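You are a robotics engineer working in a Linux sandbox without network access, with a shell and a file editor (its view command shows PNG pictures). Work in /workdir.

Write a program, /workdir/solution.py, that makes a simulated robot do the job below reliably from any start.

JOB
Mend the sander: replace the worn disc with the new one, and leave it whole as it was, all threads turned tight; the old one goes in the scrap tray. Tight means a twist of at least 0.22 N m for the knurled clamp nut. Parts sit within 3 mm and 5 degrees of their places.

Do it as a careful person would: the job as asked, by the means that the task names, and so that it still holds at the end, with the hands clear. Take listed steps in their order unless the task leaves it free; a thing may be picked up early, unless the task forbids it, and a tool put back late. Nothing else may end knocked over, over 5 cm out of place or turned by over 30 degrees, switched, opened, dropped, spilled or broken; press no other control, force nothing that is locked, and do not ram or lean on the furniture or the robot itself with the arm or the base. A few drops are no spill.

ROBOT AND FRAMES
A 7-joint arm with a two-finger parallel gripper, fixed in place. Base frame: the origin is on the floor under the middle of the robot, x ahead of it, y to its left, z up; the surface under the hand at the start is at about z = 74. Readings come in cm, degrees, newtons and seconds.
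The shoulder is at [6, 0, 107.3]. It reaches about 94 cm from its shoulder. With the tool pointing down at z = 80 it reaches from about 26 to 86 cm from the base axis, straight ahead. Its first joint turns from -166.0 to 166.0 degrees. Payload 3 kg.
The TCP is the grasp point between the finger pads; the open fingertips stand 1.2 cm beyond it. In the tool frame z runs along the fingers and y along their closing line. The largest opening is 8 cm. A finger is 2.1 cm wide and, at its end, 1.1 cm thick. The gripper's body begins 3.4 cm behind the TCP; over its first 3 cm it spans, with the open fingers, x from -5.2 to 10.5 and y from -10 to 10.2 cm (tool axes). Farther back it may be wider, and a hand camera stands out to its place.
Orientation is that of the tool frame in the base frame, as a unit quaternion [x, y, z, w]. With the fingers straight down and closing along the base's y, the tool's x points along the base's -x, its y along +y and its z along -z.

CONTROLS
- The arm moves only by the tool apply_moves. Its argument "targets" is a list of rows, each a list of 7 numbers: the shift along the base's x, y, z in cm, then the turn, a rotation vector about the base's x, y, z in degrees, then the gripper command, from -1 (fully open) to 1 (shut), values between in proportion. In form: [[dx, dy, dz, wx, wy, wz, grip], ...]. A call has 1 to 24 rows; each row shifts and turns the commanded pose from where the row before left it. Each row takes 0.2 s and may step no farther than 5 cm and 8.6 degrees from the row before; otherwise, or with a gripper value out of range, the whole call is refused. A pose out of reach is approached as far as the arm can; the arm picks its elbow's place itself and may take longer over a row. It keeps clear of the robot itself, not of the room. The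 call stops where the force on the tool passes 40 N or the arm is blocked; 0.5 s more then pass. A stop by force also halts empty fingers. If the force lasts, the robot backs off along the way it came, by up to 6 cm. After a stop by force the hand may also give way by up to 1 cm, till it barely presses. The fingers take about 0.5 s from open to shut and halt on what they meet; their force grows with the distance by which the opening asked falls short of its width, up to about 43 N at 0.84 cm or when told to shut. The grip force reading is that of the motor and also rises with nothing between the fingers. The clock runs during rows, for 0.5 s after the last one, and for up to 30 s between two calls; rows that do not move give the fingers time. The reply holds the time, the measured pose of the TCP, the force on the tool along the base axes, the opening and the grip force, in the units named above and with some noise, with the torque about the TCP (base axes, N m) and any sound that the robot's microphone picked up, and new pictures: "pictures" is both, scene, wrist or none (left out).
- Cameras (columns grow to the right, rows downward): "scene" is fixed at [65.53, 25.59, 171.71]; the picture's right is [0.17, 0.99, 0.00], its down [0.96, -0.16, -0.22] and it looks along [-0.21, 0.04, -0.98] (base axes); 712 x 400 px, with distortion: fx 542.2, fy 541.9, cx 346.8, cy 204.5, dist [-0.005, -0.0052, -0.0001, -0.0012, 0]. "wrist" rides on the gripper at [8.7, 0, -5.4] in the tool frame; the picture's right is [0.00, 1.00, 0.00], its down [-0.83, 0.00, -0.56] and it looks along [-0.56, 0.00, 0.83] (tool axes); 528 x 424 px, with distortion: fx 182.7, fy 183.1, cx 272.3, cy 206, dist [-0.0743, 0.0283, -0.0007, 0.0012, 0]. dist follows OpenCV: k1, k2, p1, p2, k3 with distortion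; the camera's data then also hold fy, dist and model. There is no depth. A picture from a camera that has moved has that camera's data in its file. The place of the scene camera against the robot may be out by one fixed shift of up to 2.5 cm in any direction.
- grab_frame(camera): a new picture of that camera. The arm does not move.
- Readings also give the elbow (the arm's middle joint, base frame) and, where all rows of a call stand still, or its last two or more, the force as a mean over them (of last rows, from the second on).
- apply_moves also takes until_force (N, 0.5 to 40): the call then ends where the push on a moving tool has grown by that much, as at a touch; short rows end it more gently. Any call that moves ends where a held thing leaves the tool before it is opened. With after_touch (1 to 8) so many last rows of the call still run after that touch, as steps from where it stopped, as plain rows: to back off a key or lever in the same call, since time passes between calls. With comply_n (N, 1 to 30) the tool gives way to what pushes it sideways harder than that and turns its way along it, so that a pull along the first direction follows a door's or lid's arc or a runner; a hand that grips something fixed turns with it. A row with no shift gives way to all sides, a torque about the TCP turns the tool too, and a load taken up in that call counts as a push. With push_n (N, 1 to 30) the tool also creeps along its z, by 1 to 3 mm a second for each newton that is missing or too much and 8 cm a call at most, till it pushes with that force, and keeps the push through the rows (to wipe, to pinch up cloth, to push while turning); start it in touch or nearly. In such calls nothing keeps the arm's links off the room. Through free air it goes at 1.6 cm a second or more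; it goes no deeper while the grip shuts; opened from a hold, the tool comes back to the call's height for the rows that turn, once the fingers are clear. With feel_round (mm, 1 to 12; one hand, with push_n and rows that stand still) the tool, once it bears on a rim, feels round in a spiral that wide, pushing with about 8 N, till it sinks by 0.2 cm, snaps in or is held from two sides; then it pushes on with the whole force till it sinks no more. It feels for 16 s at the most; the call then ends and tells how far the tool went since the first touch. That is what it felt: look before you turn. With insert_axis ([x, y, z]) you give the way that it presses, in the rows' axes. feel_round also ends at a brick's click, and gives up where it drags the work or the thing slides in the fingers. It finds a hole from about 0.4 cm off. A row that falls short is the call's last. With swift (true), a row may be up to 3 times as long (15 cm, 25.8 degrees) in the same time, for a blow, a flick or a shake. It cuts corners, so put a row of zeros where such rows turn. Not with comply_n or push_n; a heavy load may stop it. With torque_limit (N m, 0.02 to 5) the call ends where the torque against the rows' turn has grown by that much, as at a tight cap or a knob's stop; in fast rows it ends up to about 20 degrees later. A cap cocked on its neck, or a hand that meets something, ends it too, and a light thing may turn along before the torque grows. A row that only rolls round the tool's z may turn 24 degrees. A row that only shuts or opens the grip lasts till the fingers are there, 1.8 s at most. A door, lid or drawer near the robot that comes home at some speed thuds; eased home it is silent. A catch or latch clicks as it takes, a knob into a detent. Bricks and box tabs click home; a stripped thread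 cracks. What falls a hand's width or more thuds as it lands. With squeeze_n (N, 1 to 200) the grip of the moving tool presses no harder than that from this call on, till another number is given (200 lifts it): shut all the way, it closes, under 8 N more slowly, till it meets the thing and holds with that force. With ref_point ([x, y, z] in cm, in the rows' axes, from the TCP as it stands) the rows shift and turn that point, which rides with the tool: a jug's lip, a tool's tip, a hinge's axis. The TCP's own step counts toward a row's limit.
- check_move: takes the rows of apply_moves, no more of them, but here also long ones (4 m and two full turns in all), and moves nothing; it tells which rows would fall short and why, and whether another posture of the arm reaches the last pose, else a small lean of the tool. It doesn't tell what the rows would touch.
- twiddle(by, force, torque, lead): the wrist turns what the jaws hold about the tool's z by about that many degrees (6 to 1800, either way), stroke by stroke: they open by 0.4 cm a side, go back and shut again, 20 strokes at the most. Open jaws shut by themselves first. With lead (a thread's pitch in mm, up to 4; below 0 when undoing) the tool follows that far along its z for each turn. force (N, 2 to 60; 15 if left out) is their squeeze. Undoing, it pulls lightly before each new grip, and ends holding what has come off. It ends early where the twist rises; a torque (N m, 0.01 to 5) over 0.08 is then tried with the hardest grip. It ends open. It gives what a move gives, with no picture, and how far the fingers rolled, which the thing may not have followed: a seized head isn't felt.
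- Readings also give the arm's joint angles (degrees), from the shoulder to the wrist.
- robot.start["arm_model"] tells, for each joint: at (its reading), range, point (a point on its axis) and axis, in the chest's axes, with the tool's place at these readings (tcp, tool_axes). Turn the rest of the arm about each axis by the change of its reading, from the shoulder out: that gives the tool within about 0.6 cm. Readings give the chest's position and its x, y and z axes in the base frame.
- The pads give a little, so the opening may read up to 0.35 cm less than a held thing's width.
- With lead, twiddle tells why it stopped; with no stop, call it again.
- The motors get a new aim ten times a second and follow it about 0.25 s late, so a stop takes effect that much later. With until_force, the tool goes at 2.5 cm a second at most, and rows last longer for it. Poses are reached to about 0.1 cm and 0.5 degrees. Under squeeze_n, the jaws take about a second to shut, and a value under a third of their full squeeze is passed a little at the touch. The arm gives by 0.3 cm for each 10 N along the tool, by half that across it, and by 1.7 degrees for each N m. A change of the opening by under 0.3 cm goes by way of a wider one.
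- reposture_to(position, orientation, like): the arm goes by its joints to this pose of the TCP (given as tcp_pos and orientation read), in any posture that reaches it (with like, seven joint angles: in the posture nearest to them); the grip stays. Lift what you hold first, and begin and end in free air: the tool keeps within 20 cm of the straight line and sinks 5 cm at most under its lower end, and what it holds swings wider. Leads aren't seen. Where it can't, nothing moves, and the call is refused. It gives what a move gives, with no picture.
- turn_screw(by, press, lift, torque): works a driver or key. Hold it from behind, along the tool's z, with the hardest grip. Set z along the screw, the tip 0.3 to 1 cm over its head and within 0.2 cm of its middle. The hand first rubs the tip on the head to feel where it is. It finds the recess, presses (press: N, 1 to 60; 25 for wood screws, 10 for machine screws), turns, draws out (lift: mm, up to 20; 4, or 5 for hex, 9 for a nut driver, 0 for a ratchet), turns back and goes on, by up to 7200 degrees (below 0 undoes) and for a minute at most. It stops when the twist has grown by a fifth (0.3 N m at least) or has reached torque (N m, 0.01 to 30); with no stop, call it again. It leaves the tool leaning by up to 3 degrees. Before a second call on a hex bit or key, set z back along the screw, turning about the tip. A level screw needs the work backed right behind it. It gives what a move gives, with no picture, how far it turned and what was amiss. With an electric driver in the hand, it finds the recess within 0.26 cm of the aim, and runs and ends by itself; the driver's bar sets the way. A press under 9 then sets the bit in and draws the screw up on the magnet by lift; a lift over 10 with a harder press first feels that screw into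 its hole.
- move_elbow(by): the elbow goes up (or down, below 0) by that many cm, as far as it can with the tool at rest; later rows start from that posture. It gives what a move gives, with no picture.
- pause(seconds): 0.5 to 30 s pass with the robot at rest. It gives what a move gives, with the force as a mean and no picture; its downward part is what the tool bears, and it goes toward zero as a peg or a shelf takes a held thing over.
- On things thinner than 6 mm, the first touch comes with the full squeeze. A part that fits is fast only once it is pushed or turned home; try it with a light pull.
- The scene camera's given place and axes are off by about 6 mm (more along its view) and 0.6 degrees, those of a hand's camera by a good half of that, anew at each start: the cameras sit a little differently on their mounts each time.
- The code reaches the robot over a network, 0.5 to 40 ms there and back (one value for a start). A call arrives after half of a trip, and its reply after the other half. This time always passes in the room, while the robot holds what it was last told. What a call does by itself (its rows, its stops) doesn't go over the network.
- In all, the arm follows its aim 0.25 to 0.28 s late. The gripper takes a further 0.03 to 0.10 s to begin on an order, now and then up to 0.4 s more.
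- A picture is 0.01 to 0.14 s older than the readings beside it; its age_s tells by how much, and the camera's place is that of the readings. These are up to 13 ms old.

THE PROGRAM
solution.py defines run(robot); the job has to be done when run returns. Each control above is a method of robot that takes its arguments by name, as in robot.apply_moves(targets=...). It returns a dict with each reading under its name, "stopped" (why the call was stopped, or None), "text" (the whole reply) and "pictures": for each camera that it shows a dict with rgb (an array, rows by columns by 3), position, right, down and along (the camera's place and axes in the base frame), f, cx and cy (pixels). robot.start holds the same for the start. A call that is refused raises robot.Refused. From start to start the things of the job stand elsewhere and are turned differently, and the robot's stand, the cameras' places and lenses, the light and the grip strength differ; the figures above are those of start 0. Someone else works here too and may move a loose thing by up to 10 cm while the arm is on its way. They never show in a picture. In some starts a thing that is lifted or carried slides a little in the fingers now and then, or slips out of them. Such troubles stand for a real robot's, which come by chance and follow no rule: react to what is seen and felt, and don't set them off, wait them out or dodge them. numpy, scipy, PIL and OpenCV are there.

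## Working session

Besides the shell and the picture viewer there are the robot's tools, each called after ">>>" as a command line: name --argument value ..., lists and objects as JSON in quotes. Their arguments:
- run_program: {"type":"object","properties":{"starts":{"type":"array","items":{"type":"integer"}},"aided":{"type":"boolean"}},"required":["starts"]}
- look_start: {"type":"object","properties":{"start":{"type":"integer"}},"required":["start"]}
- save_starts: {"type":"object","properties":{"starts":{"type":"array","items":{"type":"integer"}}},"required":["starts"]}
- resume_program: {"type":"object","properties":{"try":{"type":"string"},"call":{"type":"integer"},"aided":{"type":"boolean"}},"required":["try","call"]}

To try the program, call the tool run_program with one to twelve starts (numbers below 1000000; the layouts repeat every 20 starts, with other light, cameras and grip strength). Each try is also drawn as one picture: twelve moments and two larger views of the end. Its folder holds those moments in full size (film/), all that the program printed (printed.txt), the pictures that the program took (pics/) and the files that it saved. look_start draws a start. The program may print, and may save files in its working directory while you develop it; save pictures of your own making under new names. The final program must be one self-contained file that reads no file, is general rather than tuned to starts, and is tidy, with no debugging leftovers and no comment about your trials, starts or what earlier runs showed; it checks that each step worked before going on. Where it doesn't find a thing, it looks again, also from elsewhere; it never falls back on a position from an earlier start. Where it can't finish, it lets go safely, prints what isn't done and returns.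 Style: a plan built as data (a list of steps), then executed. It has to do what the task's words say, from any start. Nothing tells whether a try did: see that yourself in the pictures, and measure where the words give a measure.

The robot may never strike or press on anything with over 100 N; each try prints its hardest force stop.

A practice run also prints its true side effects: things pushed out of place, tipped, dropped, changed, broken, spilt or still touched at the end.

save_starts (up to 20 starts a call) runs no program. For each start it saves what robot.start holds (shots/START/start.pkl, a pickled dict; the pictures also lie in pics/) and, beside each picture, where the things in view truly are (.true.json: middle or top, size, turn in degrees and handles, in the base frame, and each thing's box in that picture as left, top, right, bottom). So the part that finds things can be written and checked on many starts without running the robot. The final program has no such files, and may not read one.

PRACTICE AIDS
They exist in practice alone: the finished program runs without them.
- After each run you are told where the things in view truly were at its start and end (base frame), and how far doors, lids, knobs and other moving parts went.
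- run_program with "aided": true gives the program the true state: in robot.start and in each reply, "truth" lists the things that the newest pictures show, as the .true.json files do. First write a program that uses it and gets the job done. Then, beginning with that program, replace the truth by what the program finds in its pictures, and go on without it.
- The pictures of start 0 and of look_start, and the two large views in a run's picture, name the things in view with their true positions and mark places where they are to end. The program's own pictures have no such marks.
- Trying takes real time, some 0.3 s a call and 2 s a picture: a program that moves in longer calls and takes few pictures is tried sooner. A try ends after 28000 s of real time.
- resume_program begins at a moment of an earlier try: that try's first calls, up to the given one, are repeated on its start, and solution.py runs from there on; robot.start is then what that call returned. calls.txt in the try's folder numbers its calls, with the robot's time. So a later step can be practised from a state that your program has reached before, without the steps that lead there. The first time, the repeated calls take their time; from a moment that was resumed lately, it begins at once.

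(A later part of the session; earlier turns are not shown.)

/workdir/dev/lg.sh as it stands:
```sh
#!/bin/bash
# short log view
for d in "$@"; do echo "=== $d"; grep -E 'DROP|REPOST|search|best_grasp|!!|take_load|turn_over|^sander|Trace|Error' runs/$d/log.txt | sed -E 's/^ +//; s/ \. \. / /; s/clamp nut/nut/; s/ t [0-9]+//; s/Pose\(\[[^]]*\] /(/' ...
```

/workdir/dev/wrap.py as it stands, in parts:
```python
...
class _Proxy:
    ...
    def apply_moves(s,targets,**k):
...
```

```bash
cd /workdir; dev/lg.sh 039_start58 039_start49 039_start42; grep -n -B12 -A25 -m1 'fell short' runs/039_start49/log.txt | cut -c1-190
```

```text
=== 039_start58
sander Fixture(centre=array([55.87, 43.13,  0.  ]), heading=np.float64(316.0)) tray Fixture(centre=array([69.55, 28.24, 74.  ]), heading=np.float64(13
take_load nut (tilt 0 az 0) #99 w 3.23 f 34 TRUE [55.8, 43.1, 88.6] tilt 0
best_grasp worn disc #107 -> ([55.87 43.13 86.15],(85.86,0.00,0),7.00,4.40,0.00)
take_load worn disc (tilt 0 az 0) #115 w 4.22 f 34 TRUE [55.8, 43.1, 84.8] tilt 0
lay_down [69.55 28.24 74.  ] 43.99 #119 !! it slipped out of the fingers
DROP at [69.51 28.31 90.07] [69.49, 28.44, 92.68]
search [69.49 28.44 92.67] 18 #136 -> (0.86,(tilt 5 az 23)) centre [69.71 28.48 75.63] TRUE [69.5, 28.3, 75.8] tilt 0
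search [69.65 28.46 74.81] 18 #150 -> (0.71,(tilt 3 az 154)) centre [69.36 28.48 75.49] TRUE [69.5, 28.3, 75.8] tilt 0
best_grasp worn disc #150 -> ([69.41 28.46 76.9 ],(69.18,0.00,0),7.00,4.40,0.00)
take_load worn disc (tilt 0 az 0) #158 w 4.29 f 34 TRUE [69.3, 28.4, 75.8] tilt 0
search [69.47 28.54 74.98] 18 #184 -> (0.70,(tilt 4 az 138)) centre [68.86 28.72 75.51] TRUE [69.0, 28.5, 75.8] tilt 0
best_grasp new disc #184 -> ([48.12 60.23 76.75],(100.04,0.00,0),7.00,4.40,0.00)
take_load new disc (tilt 0 az 0) #193 w 4.17 f 34 TRUE [48.1, 60.1, 75.4] tilt 0
best_grasp nut #205 -> ([39.81 39.16 75.6 ],(44.20,0.00,0),5.60,3.30,45.00)
take_load nut (tilt 0 az 0) #215 w 3.33 f 34 TRUE [39.9, 39.1, 74.9] tilt 0
start_thread #215 !! it slipped out of the fingers
carry_to [55.87 43.13  0.  ] (175.86,0.00,0.00) #215 !! it slipped out of the fingers
DROP at [39.98 39.17 90.83] [39.96, 39.19, 95.33]
pick_up nut #218 !! the clamp nut lies so that the hand cannot grip it
search [39.96 39.19 95.32] 18 #232 -> (0.66,(tilt 86 az 43)) centre [53.04 53.9  75.97] TRUE [53.1, 54.0, 75.7] tilt 90
search [53.04 53.9  75.97] 18 #246 -> (0.51,(tilt 85 az 41)) centre [53.2  54.09 75.71] TRUE [53.1, 54.0, 75.7] tilt 90
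best_grasp nut #246 !! the clamp nut lies so that the hand cannot grip it
pick_up nut #247 !! the clamp nut lies so that the hand cannot grip it
search [53.2  54.09 75.65] 18 #261 -> (0.50,(tilt 87 az 41)) centre [53.16 54.06 75.69] TRUE [53.1, 54.0, 75.7] tilt 90
best_grasp nut #261 !! the clamp nut lies so that the hand cannot grip it
pick_up nut #262 !! the clamp nut lies so that the hand cannot grip it
search [53.16 54.06 75.65] 18 #276 -> (0.52,(tilt 86 az 41)) centre [53.2  54.06 75.75] TRUE [53.1, 54.0, 75.7] tilt 90
best_grasp nut #276 !! the clamp nut lies so that the hand cannot grip it
=== 039_start49
sander Fixture(centre=array([45.26, 39.61,  0.  ]), heading=np.float64(316.0)) tray Fixture(centre=array([59.06, 24.44, 74.  ]), heading=np.float64(13
take_load nut (tilt 0 az 0) #91 w 3.22 f 43 TRUE [45.3, 39.7, 88.6] tilt 0
best_grasp worn disc #100 -> ([45.26 39.61 86.15],(90.25,0.00,0),7.00,4.40,0.00)
take_load worn disc (tilt 0 az 0) #110 w 4.17 f 43 TRUE [45.3, 39.6, 84.8] tilt 0
lay_down [59.06 24.44 74.  ] 43.70 #114 !! it slipped out of the fingers
DROP at [59.07 24.49 88.2 ] [59.14, 24.44, 90.66]
search [59.14 24.44 90.65] 18 #133 -> (0.87,(tilt 6 az 15)) centre [59.61 24.85 75.67] TRUE [59.4, 24.8, 75.8] tilt 0
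search [59.53 24.83 74.85] 18 #147 -> (0.74,(tilt 5 az 94)) centre [59.36 24.94 75.66] TRUE [59.4, 24.8, 75.8] tilt 0
best_grasp worn disc #147 -> ([59.37 24.87 76.9 ],(69.99,0.00,0),7.00,4.40,0.00)
take_load worn disc (tilt 0 az 0) #155 w 4.23 f 43 TRUE [59.4, 24.7, 75.8] tilt 0
search [58.76 24.9  74.98] 18 #180 -> (0.74,(tilt 3 az 86)) centre [58.57 24.73 75.65] TRUE [58.5, 24.6, 75.8] tilt 0
best_grasp new disc #180 -> ([38.76 54.11 76.75],(-26.19,0.00,0),7.00,4.40,0.00)
take_load new disc (tilt 0 az 0) #189 w 4.20 f 43 TRUE [38.8, 53.9, 75.4] tilt 0
best_grasp nut #201 -> ([63.32 49.68 75.6 ],(165.92,0.00,0),5.60,3.30,45.00)
take_load nut (tilt 0 az 0) #211 w 3.27 f 43 TRUE [63.4, 49.7, 74.9] tilt 0
start_thread #211 !! it slipped out of the fingers
carry_to [45.26 39.61  0.  ] (180.25,0.00,0.00) #211 !! it slipped out of the fingers
DROP at [61.42 48.51 90.76] [59.43, 47.46, 95.35]
search [59.43 47.46 95.34] 18 #229 -> (0.81,(tilt 6 az 30)) centre [63.17 49.37 74.88] TRUE [63.2, 49.4, 74.9] tilt 0
search [63.17 49.37 74.88] 18 #243 -> (0.80,(tilt 1 az 72)) centre [63.18 49.37 74.91] TRUE [63.2, 49.4, 74.9] tilt 0
best_grasp nut #243 -> ([63.18 49.37 75.6 ],(215.81,0.00,0),5.60,3.30,45.00)
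take_load nut (tilt 0 az 0) #253 w 3.31 f 43 TRUE [63.2, 49.3, 74.9] tilt 0
start_thread #253 !! it slipped out of the fingers
carry_to [45.26 39.61  0.  ] (180.25,0.00,0.00) #253 !! it slipped out of the fingers
DROP at [49.26 41.75 90.8 ] [47.24, 40.55, 95.22]
search [47.24 40.55 95.21] 18 #271 -> (0.79,(tilt 7 az 99)) centre [55.33 47.19 74.89] TRUE [55.2, 47.3, 74.9] tilt 0
search [55.33 47.19 74.89] 18 #285 -> (0.80,(tilt 1 az 152)) centre [55.26 47.26 74.89] TRUE [55.2, 47.3, 74.9] tilt 0
best_grasp nut #285 -> ([55.26 47.26 75.6 ],(208.81,0.00,0),5.60,3.30,45.00)
take_load nut (tilt 0 az 0) #293 w 3.29 f 43 TRUE [55.2, 47.3, 74.9] tilt 0
start_thread #293 !! it slipped out of the fingers
carry_to [45.26 39.61  0.  ] (180.25,0.00,0.00) #293 !! it slipped out of the fingers
DROP at [48.62 42.15 90.83] [46.91, 40.92, 95.39]
REPOSTURE [-13.4, -31.4, 50.3, 130.4, 24.7, 72.6, -200.4] -> [44.0, -19.0, 0.9, 131.6, 0.3, 67.3, -45.3] None.7
search [46.91 40.92 95.38] 18 #313 -> (0.88,(tilt 177 az 88)) centre [62.91 52.44 75.02] TRUE [63.0, 52.5, 74.9] tilt 180
search [62.91 52.44 75.02] 18 #327 -> (0.82,(tilt 178 az 31)) centre [63.   52.54 74.91] TRUE [63.0, 52.5, 74.9] tilt 180
best_grasp nut #327 -> ([63.   52.54 75.8 ],(-42.33,-24.00,0),5.60,3.30,174.50)
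take_load nut (tilt 180 az 31) #336 w 3.30 f 43 TRUE [63.0, 52.6, 74.9] tilt 180
lay_down [49.3 57.6 74. ] 158.06 #336 !! the arm fell short of its aim
carry_to [49.3 57.6 74. ] (158.06,56.00,0.00) #336 !! the arm fell short of its aim
make_safe #342 !! the arm fell short of its aim
lay_down [49.3 57.6 74. ] 158.06 #342 !! the arm fell short of its aim
carry_to [49.3 57.6 74. ] (158.06,56.00,0.00) #342 !! the arm fell short of its aim
pick_up nut #350 !! the arm fell short of its aim
locate nut #350 !! the arm fell short of its aim
make_safe #353 !! the arm fell short of its aim
pick_up nut #357 !! the arm fell short of its aim
locate nut #357 !! the arm fell short of its aim
make_safe #360 !! the arm fell short of its aim
pick_up nut #364 !! the arm fell short of its aim
locate nut #364 !! the arm fell short of its aim
make_safe #367 !! the arm fell short of its aim
pick_up nut #371 !! the arm fell short of its aim
locate nut #371 !! the arm fell short of its aim
make_safe #374 !! the arm fell short of its aim
pick_up nut #378 !! the arm fell short of its aim
locate nut #378 !! the arm fell short of its aim
make_safe #381 !! the arm fell short of its aim
pick_up nut #385 !! the arm fell short of its aim
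locate nut #385 !! the arm fell short of its aim
REPOSTURE [61.9, -19.3, -9.3, 131.7, -3.2, 67.2, -19.0] -> [53.1, -18.9, -1.1, 131.6, -0.4, 67.3, -44.6] None.6
search [53.01 55.78 76.39] 18 #408 -> (0.83,(tilt 177 az 113)) centre [51.98 53.52 74.93] TRUE [52.0, 53.5, 74.9] tilt 180
best_grasp nut #408 -> ([51.98 53.52 75.8 ],(154.33,-24.00,0),5.60,3.30,174.50)
take_load nut (tilt 180 az 113) #417 w 3.28 f 43 TRUE [51.9, 53.5, 74.9] tilt 180
search [49.29 57.55 74.9 ] 18 #441 -> (0.80,(tilt 3 az -119)) centre [47.17 59.54 74.91] TRUE [47.2, 59.5, 74.9] tilt 0
best_grasp nut #441 -> ([47.17 59.54 75.6 ],(100.33,0.00,0),5.60,3.30,45.00)
take_load nut (tilt 0 az 0) #451 w 3.26 f 43 TRUE [47.2, 59.5, 74.9] tilt 0
=== 039_start42
sander Fixture(centre=array([48.79, 43.14,  0.  ]), heading=np.float64(314.0)) tray Fixture(centre=array([62.29, 28.07, 74.  ]), heading=np.float64(13
take_load nut (tilt 0 az 0) #98 w 3.25 f 30 TRUE [48.8, 43.2, 88.7] tilt 0
best_grasp worn disc #106 -> ([48.79 43.14 86.15],(90.23,0.00,0),7.00,4.40,0.00)
take_load worn disc (tilt 0 az 0) #114 w 4.18 f 30 TRUE [48.8, 43.1, 84.8] tilt 0
carry_to [62.29 28.07 74.  ] (44.88,0.00,0.00) #114 !! it slipped out of the fingers
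DROP at [62.28 28.08 92.01] [62.19, 28.16, 96.56]
search [62.19 28.16 96.55] 18 #132 -> (0.85,(tilt 4 az 173)) centre [61.45 27.82 75.57] TRUE [61.5, 27.8, 75.8] tilt 0
search [61.51 27.81 74.74] 18 #146 -> (0.73,(tilt 4 az 66)) centre [61.65 27.98 75.56] TRUE [61.5, 27.8, 75.8] tilt 0
best_grasp worn disc #146 -> ([61.62 27.92 76.9 ],(71.65,0.00,0),7.00,4.40,0.00)
take_load worn disc (tilt 0 az 0) #154 w 4.23 f 30 TRUE [61.4, 27.8, 75.8] tilt 0
search [62.44 28.48 74.98] 18 #180 -> (0.73,(tilt 4 az 70)) centre [62.14 28.67 75.55] TRUE [62.0, 28.4, 75.8] tilt 0
best_grasp new disc #180 -> ([34.12 50.26 76.75],(15.77,0.00,0),7.00,4.40,0.00)
take_load new disc (tilt 0 az 0) #190 w 4.29 f 30 TRUE [34.0, 50.3, 75.4] tilt 0
best_grasp nut #201 -> ([44.89 61.3  75.6 ],(102.60,0.00,0),5.60,3.30,45.00)
take_load nut (tilt 0 az 0) #213 w 3.34 f 30 TRUE [44.9, 61.3, 74.9] tilt 0
start_thread #213 !! it slipped out of the fingers
carry_to [48.79 43.14  0.  ] (180.23,0.00,0.00) #213 !! it slipped out of the fingers
DROP at [45.13 59.51 90.89] [45.71, 57.69, 95.28]
search [45.71 57.69 95.27] 18 #231 -> (0.73,(tilt 177 az -91)) centre [37.93 53.58 75.12] TRUE [37.8, 53.6, 74.9] tilt 180
search [37.93 53.58 75.12] 18 #245 -> (0.71,(tilt 179 az 49)) centre [37.88 53.56 74.95] TRUE [37.8, 53.6, 74.9] tilt 180
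best_grasp nut #245 -> ([37.88 53.56 75.8 ],(-5.76,-24.00,0),5.60,3.30,174.50)
take_load nut (tilt 180 az 49) #254 w 3.31 f 30 TRUE [37.8, 53.6, 74.9] tilt 180
search [28.91 63.13 74.9 ] 18 #279 -> (0.74,(tilt 4 az -61)) centre [26.29 63.77 74.88] TRUE [26.3, 63.7, 74.9] tilt 0
best_grasp nut #279 -> ([26.29 63.77 75.6 ],(117.35,0.00,0),5.60,3.30,45.00)
take_load nut (tilt 0 az 0) #287 w 3.29 f 30 TRUE [26.3, 63.8, 74.9] tilt 0
start_thread #287 !! it slipped out of the fingers
carry_to [48.79 43.14  0.  ] (180.23,0.00,0.00) #287 !! it slipped out of the fingers
DROP at [43.59 47.9  90.77] [45.34, 46.22, 95.28]
search [45.34 46.22 95.27] 18 #305 -> (0.78,(tilt 8 az 68)) centre [37.84 53.52 74.95] TRUE [37.8, 53.7, 74.9] tilt 0
search [37.84 53.52 74.95] 18 #319 -> (0.75,(tilt 1 az 163)) centre [37.87 53.66 74.88] TRUE [37.8, 53.7, 74.9] tilt 0
best_grasp nut #319 -> ([37.87 53.66 75.6 ],(-15.71,0.00,0),5.60,3.30,45.00)
take_load nut (tilt 0 az 0) #329 w 3.34 f 29 TRUE [37.8, 53.7, 74.9] tilt 0
start_thread #329 !! it slipped out of the fingers
carry_to [48.79 43.14  0.  ] (180.23,0.00,0.00) #329 !! it slipped out of the fingers
DROP at [43.93 47.7  90.8 ] [44.4, 47.33, 95.25]
search [44.4  47.33 95.24] 18 #347 -> (0.74,(tilt 4 az 80)) centre [29.83 55.2  74.92] TRUE [29.7, 55.3, 74.9] tilt 0
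search [29.83 55.2  74.92] 18 #361 -> (0.75,(tilt 2 az 110)) centre [29.75 55.21 74.88] TRUE [29.7, 55.3, 74.9] tilt 0
best_grasp nut #361 -> ([29.75 55.21 75.6 ],(111.72,0.00,0),5.60,3.30,45.00)
take_load nut (tilt 0 az 0) #369 w 3.27 f 30 TRUE [29.8, 55.3, 74.9] tilt 0
107-make_safe #296 t 597
108-pick_up clamp nut #297 t 598
109-  locate clamp nut #297 t 598
110-    REPOSTURE [-13.4, -31.4, 50.3, 130.4, 24.7, 72.6, -200.4] -> [44.0, -19.0, 0.9, 131.6, 0.3, 67.3, -45.3] None t 606.7
111-    search . . [46.91 40.92 95.38] 18 #313 t 620 -> (0.88,Pose([62.91 52.39 75.92] tilt 177 az 88)) centre [62.91 52.44 75.02] TRUE [63.0, 52.5, 74.9] tilt 180
112-    search . . [62.91 52.44 75.02] 18 #327 t 654 -> (0.82,Pose([62.97 52.52 75.81] tilt 178 az 31)) centre [63.   52.54 74.91] TRUE [63.0, 52.5, 74.9] tilt 180
113-    fit_tray 7 [58.74 25.   74.  ] -> (array([58.8 , 25.32, 74.  ]), np.float64(135.7))
114-  best_grasp clamp nut #327 t 654 -> ([63.   52.54 75.8 ],(-42.33,-24.00,0),5.60,3.30,174.50)
115-  confirm . . #330 t 687 -> Pose([63.1  52.39 75.8 ] tilt 180 az 31) centre [63.1  52.39 74.9 ] TRUE [63.0, 52.5, 74.9] tilt 180
116-  confirm . . #332 t 689 -> Pose([63.   52.59 75.8 ] tilt 180 az 31) centre [63.   52.59 74.9 ] TRUE [63.0, 52.5, 74.9] tilt 180
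117-  take_load clamp nut Pose([63.   52.59 75.8 ] tilt 180 az 31) #336 t 695 w 3.30 f 43 TRUE [63.0, 52.6, 74.9] tilt 180
118-free_spot #336 t 695 -> ([49.3 57.6 74. ],158.06)
119:lay_down [49.3 57.6 74. ] 158.06 #336 t 695 !! the arm fell short of its aim
120-  carry_to [49.3 57.6 74. ] (158.06,56.00,0.00) #336 t 695 !! the arm fell short of its aim
121-make_safe #342 t 715 !! the arm fell short of its aim
122-  free_spot #342 t 715 -> ([49.3 57.6 74. ],158.06)
123-  lay_down [49.3 57.6 74. ] 158.06 #342 t 715 !! the arm fell short of its aim
124-    carry_to [49.3 57.6 74. ] (158.06,56.00,0.00) #342 t 715 !! the arm fell short of its aim
125-pick_up clamp nut #350 t 736 !! the arm fell short of its aim
126-  locate clamp nut #350 t 736 !! the arm fell short of its aim
127-make_safe #353 t 739 !! the arm fell short of its aim
128-pick_up clamp nut #357 t 743 !! the arm fell short of its aim
129-  locate clamp nut #357 t 743 !! the arm fell short of its aim
130-make_safe #360 t 746 !! the arm fell short of its aim
131-pick_up clamp nut #364 t 750 !! the arm fell short of its aim
132-  locate clamp nut #364 t 750 !! the arm fell short of its aim
133-make_safe #367 t 752 !! the arm fell short of its aim
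134-pick_up clamp nut #371 t 756 !! the arm fell short of its aim
135-  locate clamp nut #371 t 756 !! the arm fell short of its aim
136-make_safe #374 t 758 !! the arm fell short of its aim
137-pick_up clamp nut #378 t 762 !! the arm fell short of its aim
138-  locate clamp nut #378 t 762 !! the arm fell short of its aim
139-make_safe #381 t 765 !! the arm fell short of its aim
140-pick_up clamp nut #385 t 768 !! the arm fell short of its aim
141-  locate clamp nut #385 t 768 !! the arm fell short of its aim
142-make_safe #388 t 771
143-  REPOSTURE [61.9, -19.3, -9.3, 131.7, -3.2, 67.2, -19.0] -> [53.1, -18.9, -1.1, 131.6, -0.4, 67.3, -44.6] None t 778.6
144-pick_up clamp nut #394 t 779
```

```bash
cd /workdir; dev/lg.sh 039_start44 039_start54 039_start41
```

```text
=== 039_start44
sander Fixture(centre=array([38.17, 39.62,  0.  ]), heading=np.float64(316.0)) tray Fixture(centre=array([51.89, 24.65, 74.  ]), heading=np.float64(13
take_load nut (tilt 0 az 0) #94 w 3.25 f 36 TRUE [38.1, 39.6, 88.6] tilt 0
best_grasp worn disc #103 -> ([38.17 39.62 86.15],(95.92,0.00,0),7.00,4.40,0.00)
take_load worn disc (tilt 0 az 0) #111 w 4.24 f 36 TRUE [38.2, 39.6, 84.8] tilt 0
carry_to [51.89 24.65 74.  ] (44.09,0.00,0.00) #111 !! it slipped out of the fingers
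DROP at [51.89 24.64 91.95] [51.7, 24.69, 96.46]
search [51.7  24.69 96.45] 18 #129 -> (0.86,(tilt 3 az 55)) centre [50.52 25.86 75.59] TRUE [50.5, 25.7, 75.8] tilt 0
search [50.5  25.83 74.76] 18 #143 -> (0.71,(tilt 1 az -159)) centre [50.37 25.79 75.58] TRUE [50.5, 25.7, 75.8] tilt 0
best_grasp worn disc #143 -> ([50.39 25.79 76.9 ],(85.16,0.00,0),7.00,4.40,0.00)
take_load worn disc (tilt 0 az 0) #151 w 4.33 f 36 TRUE [50.6, 25.7, 75.8] tilt 0
search [51.76 24.88 74.98] 18 #177 -> (0.74,(tilt 3 az 77)) centre [51.5  24.76 75.64] TRUE [51.5, 24.5, 75.8] tilt 0
pick_up new disc #177 !! the new disc is not where it was
best_grasp new disc #177 -> ([18.92 47.02 76.75],(129.64,0.00,0),7.00,4.40,0.00)
search [18.97 46.8  74.58] 18 #198 -> (0.86,(tilt 2 az -170)) centre [16.57 39.45 75.72] TRUE [16.8, 39.4, 75.4] tilt 0
search [16.6  39.46 74.89] 18 #212 -> (0.89,(tilt 2 az 129)) centre [16.7  39.58 75.36] TRUE [16.8, 39.4, 75.4] tilt 0
best_grasp new disc #212 -> ([16.72 39.57 76.75],(119.84,0.00,0),7.00,4.40,0.00)
take_load new disc (tilt 0 az 0) #220 w 4.17 f 36 TRUE [16.8, 39.4, 75.4] tilt 0
best_grasp nut #230 -> ([56.3  51.81 75.6 ],(90.85,0.00,0),5.60,3.30,45.00)
take_load nut (tilt 0 az 0) #241 w 3.32 f 36 TRUE [56.2, 51.8, 74.9] tilt 0
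start_thread #241 !! it slipped out of the fingers
carry_to [38.17 39.62  0.  ] (185.92,0.00,0.00) #241 !! it slipped out of the fingers
DROP at [51.64 48.77 90.79] [50.19, 47.76, 95.29]
search [50.19 47.76 95.28] 18 #259 -> (0.81,(tilt 7 az 130)) centre [52.89 49.23 74.94] TRUE [52.8, 49.2, 74.9] tilt 0
search [52.89 49.23 74.94] 18 #273 -> (0.80,(tilt 0 az 171)) centre [52.79 49.3  74.93] TRUE [52.8, 49.2, 74.9] tilt 0
best_grasp nut #273 -> ([52.79 49.3  75.6 ],(231.50,0.00,0),5.60,3.30,45.00)
take_load nut (tilt 0 az 0) #282 w 3.31 f 36 TRUE [52.8, 49.3, 74.9] tilt 0
start_thread #282 !! it slipped out of the fingers
carry_to [38.17 39.62  0.  ] (185.92,0.00,0.00) #282 !! it slipped out of the fingers
DROP at [40.28 40.99 90.79] [38.28, 39.57, 95.35]
search [38.28 39.57 95.34] 18 #300 -> (0.56,(tilt 48 az 43)) centre [47.8  40.7  75.66] TRUE [48.1, 40.8, 75.3] tilt 31
search [47.8  40.7  75.66] 18 #314 -> (0.63,(tilt 46 az 47)) centre [47.84 40.75 75.61] TRUE [48.1, 40.8, 75.3] tilt 31
best_grasp nut #314 -> ([48.   40.92 76.75],(199.21,-8.00,16),5.60,3.30,59.26)
take_load nut (tilt 46 az 47) #324 w 3.21 f 36 TRUE [48.2, 40.5, 75.3] tilt 31
search [56.18 51.65 74.9 ] 18 #348 -> (0.80,(tilt 4 az 112)) centre [56.71 51.2  74.9 ] TRUE [56.7, 51.2, 74.9] tilt 0
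best_grasp nut #348 -> ([56.71 51.2  75.6 ],(90.28,0.00,0),5.60,3.30,45.00)
take_load nut (tilt 0 az 0) #356 w 3.26 f 36 TRUE [56.8, 51.2, 74.9] tilt 0
start_thread #356 !! it slipped out of the fingers
carry_to [38.17 39.62  0.  ] (185.92,0.00,0.00) #356 !! it slipped out of the fingers
DROP at [51.08 47.73 90.84] [49.6, 46.8, 95.33]
search [49.6  46.8  95.32] 18 #374 -> (0.84,(tilt 177 az -130)) centre [57.36 46.97 74.87] TRUE [57.4, 46.9, 74.9] tilt 180
search [57.36 46.97 74.87] 18 #388 -> (0.82,(tilt 175 az 89)) centre [57.4  47.08 74.9 ] TRUE [57.4, 46.9, 74.9] tilt 180
best_grasp nut #388 -> ([57.4  47.08 75.8 ],(-52.51,-24.00,0),5.60,3.30,174.50)
take_load nut (tilt 180 az 89) #396 w 3.24 f 36 TRUE [57.4, 46.9, 74.9] tilt 180
search [54.15 55.61 74.9 ] 18 #420 -> (0.65,(tilt 93 az 134)) centre [54.52 55.54 75.71] TRUE [54.5, 55.5, 75.7] tilt 90
best_grasp nut #420 -> ([54.29 55.77 76.  ],(-46.84,-8.00,0),5.60,3.30,46.70)
take_load nut (tilt 90 az 134) #433 w 3.25 f 36 TRUE [54.5, 55.5, 75.7] tilt 90
search [54.14 55.77 74.9 ] 18 #457 -> (0.82,(tilt 3 az -88)) centre [54.58 55.6  74.93] TRUE [54.6, 55.5, 74.9] tilt 0
best_grasp nut #457 -> ([54.58 55.6  75.6 ],(93.86,0.00,0),5.60,3.30,45.00)
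take_load nut (tilt 0 az 0) #466 w 3.29 f 36 TRUE [54.6, 55.5, 74.9] tilt 0
=== 039_start54
sander Fixture(centre=array([45.25, 39.6 ,  0.  ]), heading=np.float64(316.0)) tray Fixture(centre=array([59.06, 24.3 , 74.  ]), heading=np.float64(13
take_load nut (tilt 0 az 0) #92 w 3.23 f 40 TRUE [45.3, 39.7, 88.6] tilt 0
best_grasp worn disc #101 -> ([45.25 39.6  86.15],(90.25,0.00,0),7.00,4.40,0.00)
take_load worn disc (tilt 0 az 0) #113 w 4.20 f 40 TRUE [45.3, 39.6, 84.8] tilt 0
lay_down [59.06 24.3  74.  ] 44.59 #117 !! it slipped out of the fingers
carry_to [59.06 24.3  74.  ] (44.59,0.00,0.00) #117 !! it slipped out of the fingers
DROP at [59.07 24.28 91.96] [59.0, 24.34, 96.48]
search [59.   24.34 96.49] 18 #133 -> (0.84,(tilt 4 az 30)) centre [59.16 24.3  75.56] TRUE [59.1, 24.2, 75.8] tilt 0
search [59.11 24.27 74.74] 18 #147 -> (0.69,(tilt 3 az 129)) centre [58.93 24.3  75.45] TRUE [59.1, 24.2, 75.8] tilt 0
best_grasp worn disc #147 -> ([58.95 24.27 76.9 ],(69.62,0.00,0),7.00,4.40,0.00)
take_load worn disc (tilt 0 az 0) #156 w 4.24 f 40 TRUE [59.1, 24.2, 75.8] tilt 0
search [58.81 24.8  74.98] 18 #181 -> (0.71,(tilt 2 az 77)) centre [58.63 24.69 75.4 ] TRUE [58.7, 24.6, 75.8] tilt 0
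best_grasp new disc #181 -> ([32.25 50.5  76.75],(47.54,0.00,0),7.00,4.40,0.00)
take_load new disc (tilt 0 az 0) #189 w 4.27 f 40 TRUE [32.3, 50.5, 75.4] tilt 0
best_grasp nut #201 -> ([45.29 59.47 75.6 ],(101.55,0.00,0),5.60,3.30,45.00)
take_load nut (tilt 0 az 0) #212 w 3.31 f 40 TRUE [45.3, 59.5, 74.9] tilt 0
start_thread #212 !! it slipped out of the fingers
carry_to [45.25 39.6   0.  ] (180.25,0.00,0.00) #212 !! it slipped out of the fingers
DROP at [45.27 49.49 90.79] [45.22, 47.59, 95.36]
search [45.22 47.59 95.37] 18 #230 -> (0.69,(tilt 36 az 64)) centre [45.08 49.97 75.5 ] TRUE [45.1, 50.1, 75.3] tilt 41
search [45.08 49.97 75.5 ] 18 #244 -> (0.58,(tilt 39 az 70)) centre [45.06 49.92 75.54] TRUE [45.1, 50.1, 75.3] tilt 41
best_grasp nut #244 -> ([45.13 50.12 76.14],(236.79,-24.00,0),5.60,3.30,48.77)
take_load nut (tilt 39 az 70) #253 w 3.34 f 40 TRUE [45.1, 50.0, 75.3] tilt 41
best_grasp nut #262 -> ([45.21 59.61 75.6 ],(101.66,0.00,0),5.60,3.30,45.00)
take_load nut (tilt 0 az 0) #271 w 3.25 f 40 TRUE [45.0, 59.1, 74.9] tilt 0
start_thread #271 !! it slipped out of the fingers
carry_to [45.25 39.6   0.  ] (180.25,0.00,0.00) #271 !! it slipped out of the fingers
DROP at [45.2  43.5  90.76] [45.26, 41.55, 95.42]
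search [45.26 41.55 95.43] 18 #289 -> (0.83,(tilt 179 az 36)) centre [47.69 58.13 74.91] TRUE [47.8, 58.3, 74.9] tilt 180
search [47.69 58.13 74.91] 18 #303 -> (0.80,(tilt 175 az 13)) centre [47.78 58.27 74.84] TRUE [47.8, 58.3, 74.9] tilt 180
best_grasp nut #303 -> ([47.78 58.27 75.8 ],(-0.64,-24.00,0),5.60,3.30,174.50)
take_load nut (tilt 180 az 13) #312 w 3.26 f 40 TRUE [47.8, 58.2, 74.9] tilt 180
search [45.31 59.52 74.9 ] 18 #337 -> (0.77,(tilt 3 az -173)) centre [42.36 60.29 74.81] TRUE [42.3, 60.3, 74.9] tilt 0
best_grasp nut #337 -> ([42.36 60.29 75.6 ],(103.91,0.00,0),5.60,3.30,45.00)
take_load nut (tilt 0 az 0) #345 w 3.25 f 40 TRUE [42.3, 60.3, 74.9] tilt 1
start_thread #345 !! it slipped out of the fingers
carry_to [45.25 39.6   0.  ] (180.25,0.00,0.00) #345 !! it slipped out of the fingers
DROP at [42.93 56.15 90.78] [43.26, 54.1, 95.22]
search [43.26 54.1  95.23] 18 #363 -> (0.80,(tilt 12 az 115)) centre [42.9  57.19 75.03] TRUE [42.8, 57.4, 74.9] tilt 0
search [42.9  57.19 75.03] 18 #377 -> (0.77,(tilt 1 az 167)) centre [42.83 57.38 74.82] TRUE [42.8, 57.4, 74.9] tilt 0
best_grasp nut #377 -> ([42.83 57.38 75.6 ],(102.31,0.00,0),5.60,3.30,45.00)
take_load nut (tilt 0 az 0) #389 w 3.31 f 40 TRUE [42.8, 57.4, 74.9] tilt 0
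=== 039_start41
sander Fixture(centre=array([52.31, 46.69,  0.  ]), heading=np.float64(316.0)) tray Fixture(centre=array([66.02, 31.78, 74.  ]), heading=np.float64(13
take_load nut (tilt 0 az 0) #91 w 3.26 f 31 TRUE [52.3, 46.7, 88.6] tilt 0
best_grasp worn disc #100 -> ([52.31 46.69 86.15],(90.23,0.00,0),7.00,4.40,0.00)
take_load worn disc (tilt 0 az 0) #108 w 4.21 f 31 TRUE [52.3, 46.7, 84.8] tilt 0
lay_down [66.02 31.78 74.  ] 43.93 #112 !! it slipped out of the fingers
DROP at [66.05 31.81 86.19] [66.02, 31.82, 88.68]
search [66.02 31.82 88.69] 18 #131 -> (0.84,(tilt 4 az 134)) centre [66.   32.07 75.58] TRUE [66.1, 31.9, 75.8] tilt 0
search [66.05 32.02 74.76] 18 #145 -> (0.71,(tilt 3 az 98)) centre [66.06 32.16 75.49] TRUE [66.1, 31.9, 75.8] tilt 0
best_grasp worn disc #145 -> ([66.07 32.11 76.9 ],(73.13,0.00,0),7.00,4.40,0.00)
take_load worn disc (tilt 0 az 0) #156 w 4.19 f 31 TRUE [66.1, 31.9, 75.8] tilt 0
search [65.84 31.87 74.98] 18 #181 -> (0.70,(tilt 3 az 93)) centre [65.51 31.87 75.43] TRUE [65.6, 31.6, 75.8] tilt 0
best_grasp new disc #181 -> ([52.75 66.02 76.75],(189.70,16.00,0),7.00,4.40,8.00)
take_load new disc (tilt 0 az 0) #193 w 4.24 f 31 TRUE [52.7, 66.0, 75.4] tilt 0
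lay_down [32.28 48.72 74.  ] 186.65 #193 !! it slipped out of the fingers
search [32.94 48.85 78.08] 18 #216 -> (0.89,(tilt 0 az -78)) centre [32.67 48.85 75.21] TRUE [32.7, 48.8, 75.4] tilt 0
best_grasp new disc #216 -> ([32.67 48.85 76.75],(96.37,0.00,0),7.00,4.40,0.00)
take_load new disc (tilt 0 az 0) #228 w 4.22 f 31 TRUE [32.6, 48.8, 75.4] tilt 0
best_grasp nut #242 -> ([44.34 56.71 75.6 ],(-39.06,0.00,0),5.60,3.30,45.00)
take_load nut (tilt 0 az 0) #250 w 3.27 f 30 TRUE [44.3, 56.7, 74.9] tilt 0
start_thread #250 !! it slipped out of the fingers
carry_to [52.31 46.69  0.  ] (180.23,0.00,0.00) #250 !! it slipped out of the fingers
search [44.23 56.83 90.88] 18 #269 -> (0.81,(tilt 172 az 43)) centre [39.82 47.56 75.02] TRUE [39.7, 47.4, 74.9] tilt 180
REPOSTURE [-61.5, 35.0, 126.1, 129.9, -29.0, 74.6, -156.0] -> [53.1, -18.8, 1.3, 131.4, 0.4, 67.6, -45.3] None.9
search [39.82 47.56 75.02] 18 #285 -> (0.66,(tilt 177 az 164)) centre [39.6  47.4  74.87] TRUE [39.7, 47.4, 74.9] tilt 180
best_grasp nut #285 -> ([39.6 47.4 75.8],(-0.33,-24.00,0),5.60,3.30,174.50)
take_load nut (tilt 180 az 164) #297 w 3.23 f 31 TRUE [39.7, 47.4, 74.9] tilt 180
lay_down [30.28 58.72 74.  ] 152.53 #297 !! it slipped out of the fingers
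carry_to [30.28 58.72 74.  ] (152.53,56.00,0.00) #297 !! it slipped out of the fingers
DROP at [36.32 47.48 91.6 ] [36.36, 47.48, 96.11]
search [36.36 47.48 96.12] 18 #315 -> (0.79,(tilt 178 az 110)) centre [36.45 48.85 74.98] TRUE [36.5, 48.8, 74.9] tilt 180
search [36.45 48.85 74.98] 18 #329 -> (0.76,(tilt 178 az 167)) centre [36.42 48.8  74.9 ] TRUE [36.5, 48.8, 74.9] tilt 180
best_grasp nut #329 -> ([36.42 48.8  75.8 ],(3.06,-24.00,0),5.60,3.30,174.50)
take_load nut (tilt 180 az 167) #341 w 3.24 f 31 TRUE [36.5, 48.9, 74.9] tilt 180
search [30.31 58.75 74.9 ] 18 #366 -> (0.76,(tilt 3 az 150)) centre [28.16 60.19 74.82] TRUE [28.1, 60.2, 74.9] tilt 0
best_grasp nut #366 -> ([28.16 60.19 75.6 ],(114.79,0.00,0),5.60,3.30,45.00)
take_load nut (tilt 0 az 0) #375 w 3.28 f 31 TRUE [28.1, 60.2, 74.9] tilt 0
start_thread #375 !! it slipped out of the fingers
carry_to [52.31 46.69  0.  ] (180.23,0.00,0.00) #375 !! it slipped out of the fingers
DROP at [46.27 50.05 90.75] [48.28, 48.98, 95.24]
search [48.28 48.98 95.25] 18 #393 -> (0.63,(tilt 178 az 42)) centre [31.67 64.47 75.44] TRUE [31.2, 65.0, 74.9] tilt 180
search [31.67 64.47 75.44] 18 #407 -> (0.75,(tilt 177 az -0)) centre [31.14 65.   74.86] TRUE [31.2, 65.0, 74.9] tilt 180
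best_grasp nut #407 -> ([31.14 65.   75.8 ],(113.85,-24.00,0),5.60,3.30,174.50)
take_load nut (tilt 180 az -0) #417 w 3.25 f 31 TRUE [31.1, 65.0, 74.9] tilt 180
search [30.26 58.73 74.9 ] 18 #441 -> (0.66,(tilt 92 az -28)) centre [29.95 58.88 75.65] TRUE [30.0, 58.8, 75.7] tilt 90
best_grasp nut #441 -> ([30.24 58.73 76.  ],(153.67,-8.00,0),5.60,3.30,46.96)
take_load nut (tilt 90 az -28) #450 w 3.25 f 32 TRUE [30.0, 58.8, 75.6] tilt 90
search [30.33 58.73 74.9 ] 18 #474 -> (0.77,(tilt 2 az 116)) centre [29.37 59.14 74.84] TRUE [29.4, 59.2, 74.9] tilt 0
best_grasp nut #474 -> ([29.37 59.14 75.6 ],(113.44,0.00,0),5.60,3.30,45.00)
take_load nut (tilt 0 az 0) #482 w 3.34 f 31 TRUE [29.5, 59.1, 74.9] tilt 0
start_thread #482 !! it slipped out of the fingers
carry_to [52.31 46.69  0.  ] (180.23,0.00,0.00) #482 !! it slipped out of the fingers
DROP at [43.98 51.28 90.75] [46.07, 50.18, 95.1]
search [46.07 50.18 95.11] 18 #500 -> (0.78,(tilt 12 az 49)) centre [42.8  51.76 75.01] TRUE [42.9, 51.9, 74.9] tilt 0
search [42.8  51.76 75.01] 18 #514 -> (0.79,(tilt 1 az 180)) centre [42.85 51.95 74.79] TRUE [42.9, 51.9, 74.9] tilt 0
best_grasp nut #514 -> ([42.85 51.95 75.6 ],(-30.35,0.00,0),5.60,3.30,45.00)
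take_load nut (tilt 0 az 0) #524 w 3.32 f 31 TRUE [42.9, 51.9, 74.9] tilt 0
```

```bash
cd /workdir; sed -n 336,352p runs/039_start49/calls.txt; cat > solution.py <<'EOF'
import numpy as np
def run(robot):
    def show(l): print(l['clock'],l['tcp_pos'],l['orientation'],l['joint angles'],l['elbow'],l['stopped'],[x for x in l['text'].split('\n') if ':' not in x or 'reach' in x])
    show(robot.start)
    l=robot.apply_moves(targets=[[0,0,1,0,0,0,1]]*3); show(l)
    l=robot.move_elbow(by=30); show(l)
EOF
```

```text
336 688.6 s grab_frame
337 689.6 s apply_moves
338 692.3 s apply_moves
339 693.4 s apply_moves
340 694.8 s apply_moves
341 705.8 s apply_moves
342 707.0 s apply_moves
343 708.6 s apply_moves
344 712.9 s apply_moves
345 713.8 s apply_moves
346 714.6 s apply_moves
347 722.7 s apply_moves
348 723.7 s apply_moves
349 729.0 s apply_moves
350 732.5 s apply_moves
351 733.8 s apply_moves
352 735.0 s apply_moves
```

>>> resume_program --try "039_start49" --call 343

```text
start 49: the program ran to its end; ended at 712 s after 2 calls; force stops 0; side effects: head nut was dropped, not set down; picture: runs/040_start49/film.png
truly, at the start (base frame, cm): new disc middle [38.8, 53.9, 75.4], turned 169.0 degrees; knurled clamp nut middle [45.2, 39.6, 87.1], turned -45.0 degrees; worn disc middle [45.2, 39.6, 84.8], turned -45.0 degrees; scrap tray top [58.7, 24.8, 74.4], turned -45.0 degrees; scrap tray middle [58.7, 24.8, 77.0], turned -45.0 degrees
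truly, at the end (base frame, cm): new disc middle [45.2, 39.7, 84.8], turned 169.0 degrees; knurled clamp nut middle [51.5, 46.8, 74.9], turned -67.0 degrees; worn disc middle [58.2, 24.3, 75.8], turned -118.0 degrees; scrap tray top [58.6, 24.8, 74.4], turned -45.0 degrees; scrap tray middle [58.6, 24.8, 77.0], turned -45.0 degrees
710.0 [60.51, 54.74, 91.6] [0.354, 0.913, -0.073, 0.192] [72.9, 59.9, -39.7, 61.9, 10.8, 66.4, 87.9] [19.81, 27.52, 117.54] None []
711.1 [60.5, 54.72, 94.6] [0.354, 0.913, -0.073, 0.192] [72.9, 58.0, -40.1, 60.8, 10.1, 69.2, 87.4] [20.01, 27.11, 118.64] None []
712.4 [60.5, 54.71, 94.66] [0.354, 0.912, -0.074, 0.194] [62.8, 53.0, -21.1, 60.8, -7.8, 69.1, 94.7] [22.35, 25.39, 120.28] None ['out of reach, approached as far as the arm can: row 1']
```

>>> resume_program --try "039_start49" --call 346

```text
start 49: the program ran to its end; ended at 720 s after 2 calls; force stops 0; side effects: head nut was dropped, not set down; picture: runs/041_start49/film.png
truly, at the start (base frame, cm): new disc middle [38.8, 53.9, 75.4], turned 169.0 degrees; knurled clamp nut middle [45.2, 39.6, 87.1], turned -45.0 degrees; worn disc middle [45.2, 39.6, 84.8], turned -45.0 degrees; scrap tray top [58.7, 24.8, 74.4], turned -45.0 degrees; scrap tray middle [58.7, 24.8, 77.0], turned -45.0 degrees
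truly, at the end (base frame, cm): new disc middle [45.2, 39.7, 84.8], turned 169.0 degrees; knurled clamp nut middle [51.5, 46.8, 74.9], turned -67.0 degrees; worn disc middle [58.2, 24.3, 75.8], turned -118.0 degrees; scrap tray top [58.6, 24.8, 74.4], turned -45.0 degrees; scrap tray middle [58.6, 24.8, 77.0], turned -45.0 degrees
715.8 [53.84, 56.16, 91.65] [-0.527, 0.835, -0.09, -0.131] [53.3, 69.0, -7.7, 29.0, 1.8, 99.8, -15.1] [26.01, 25.32, 110.94] None ['out of reach, approached as far as the arm can: row 1 (row 1: the arm is stretched; short by 0.2 cm and 3.0 degrees)']
719.4 [53.71, 55.94, 94.62] [-0.527, 0.835, -0.09, -0.129] [53.4, 67.4, -8.1, 27.6, 2.0, 102.5, -15.3] [26.26, 24.94, 111.92] None []
720.3 [53.71, 55.95, 94.61] [-0.527, 0.835, -0.09, -0.129] [53.4, 67.4, -8.1, 27.6, 2.0, 102.5, -15.3] [26.26, 24.94, 111.92] None ['out of reach, approached as far as the arm can: row 1']
```

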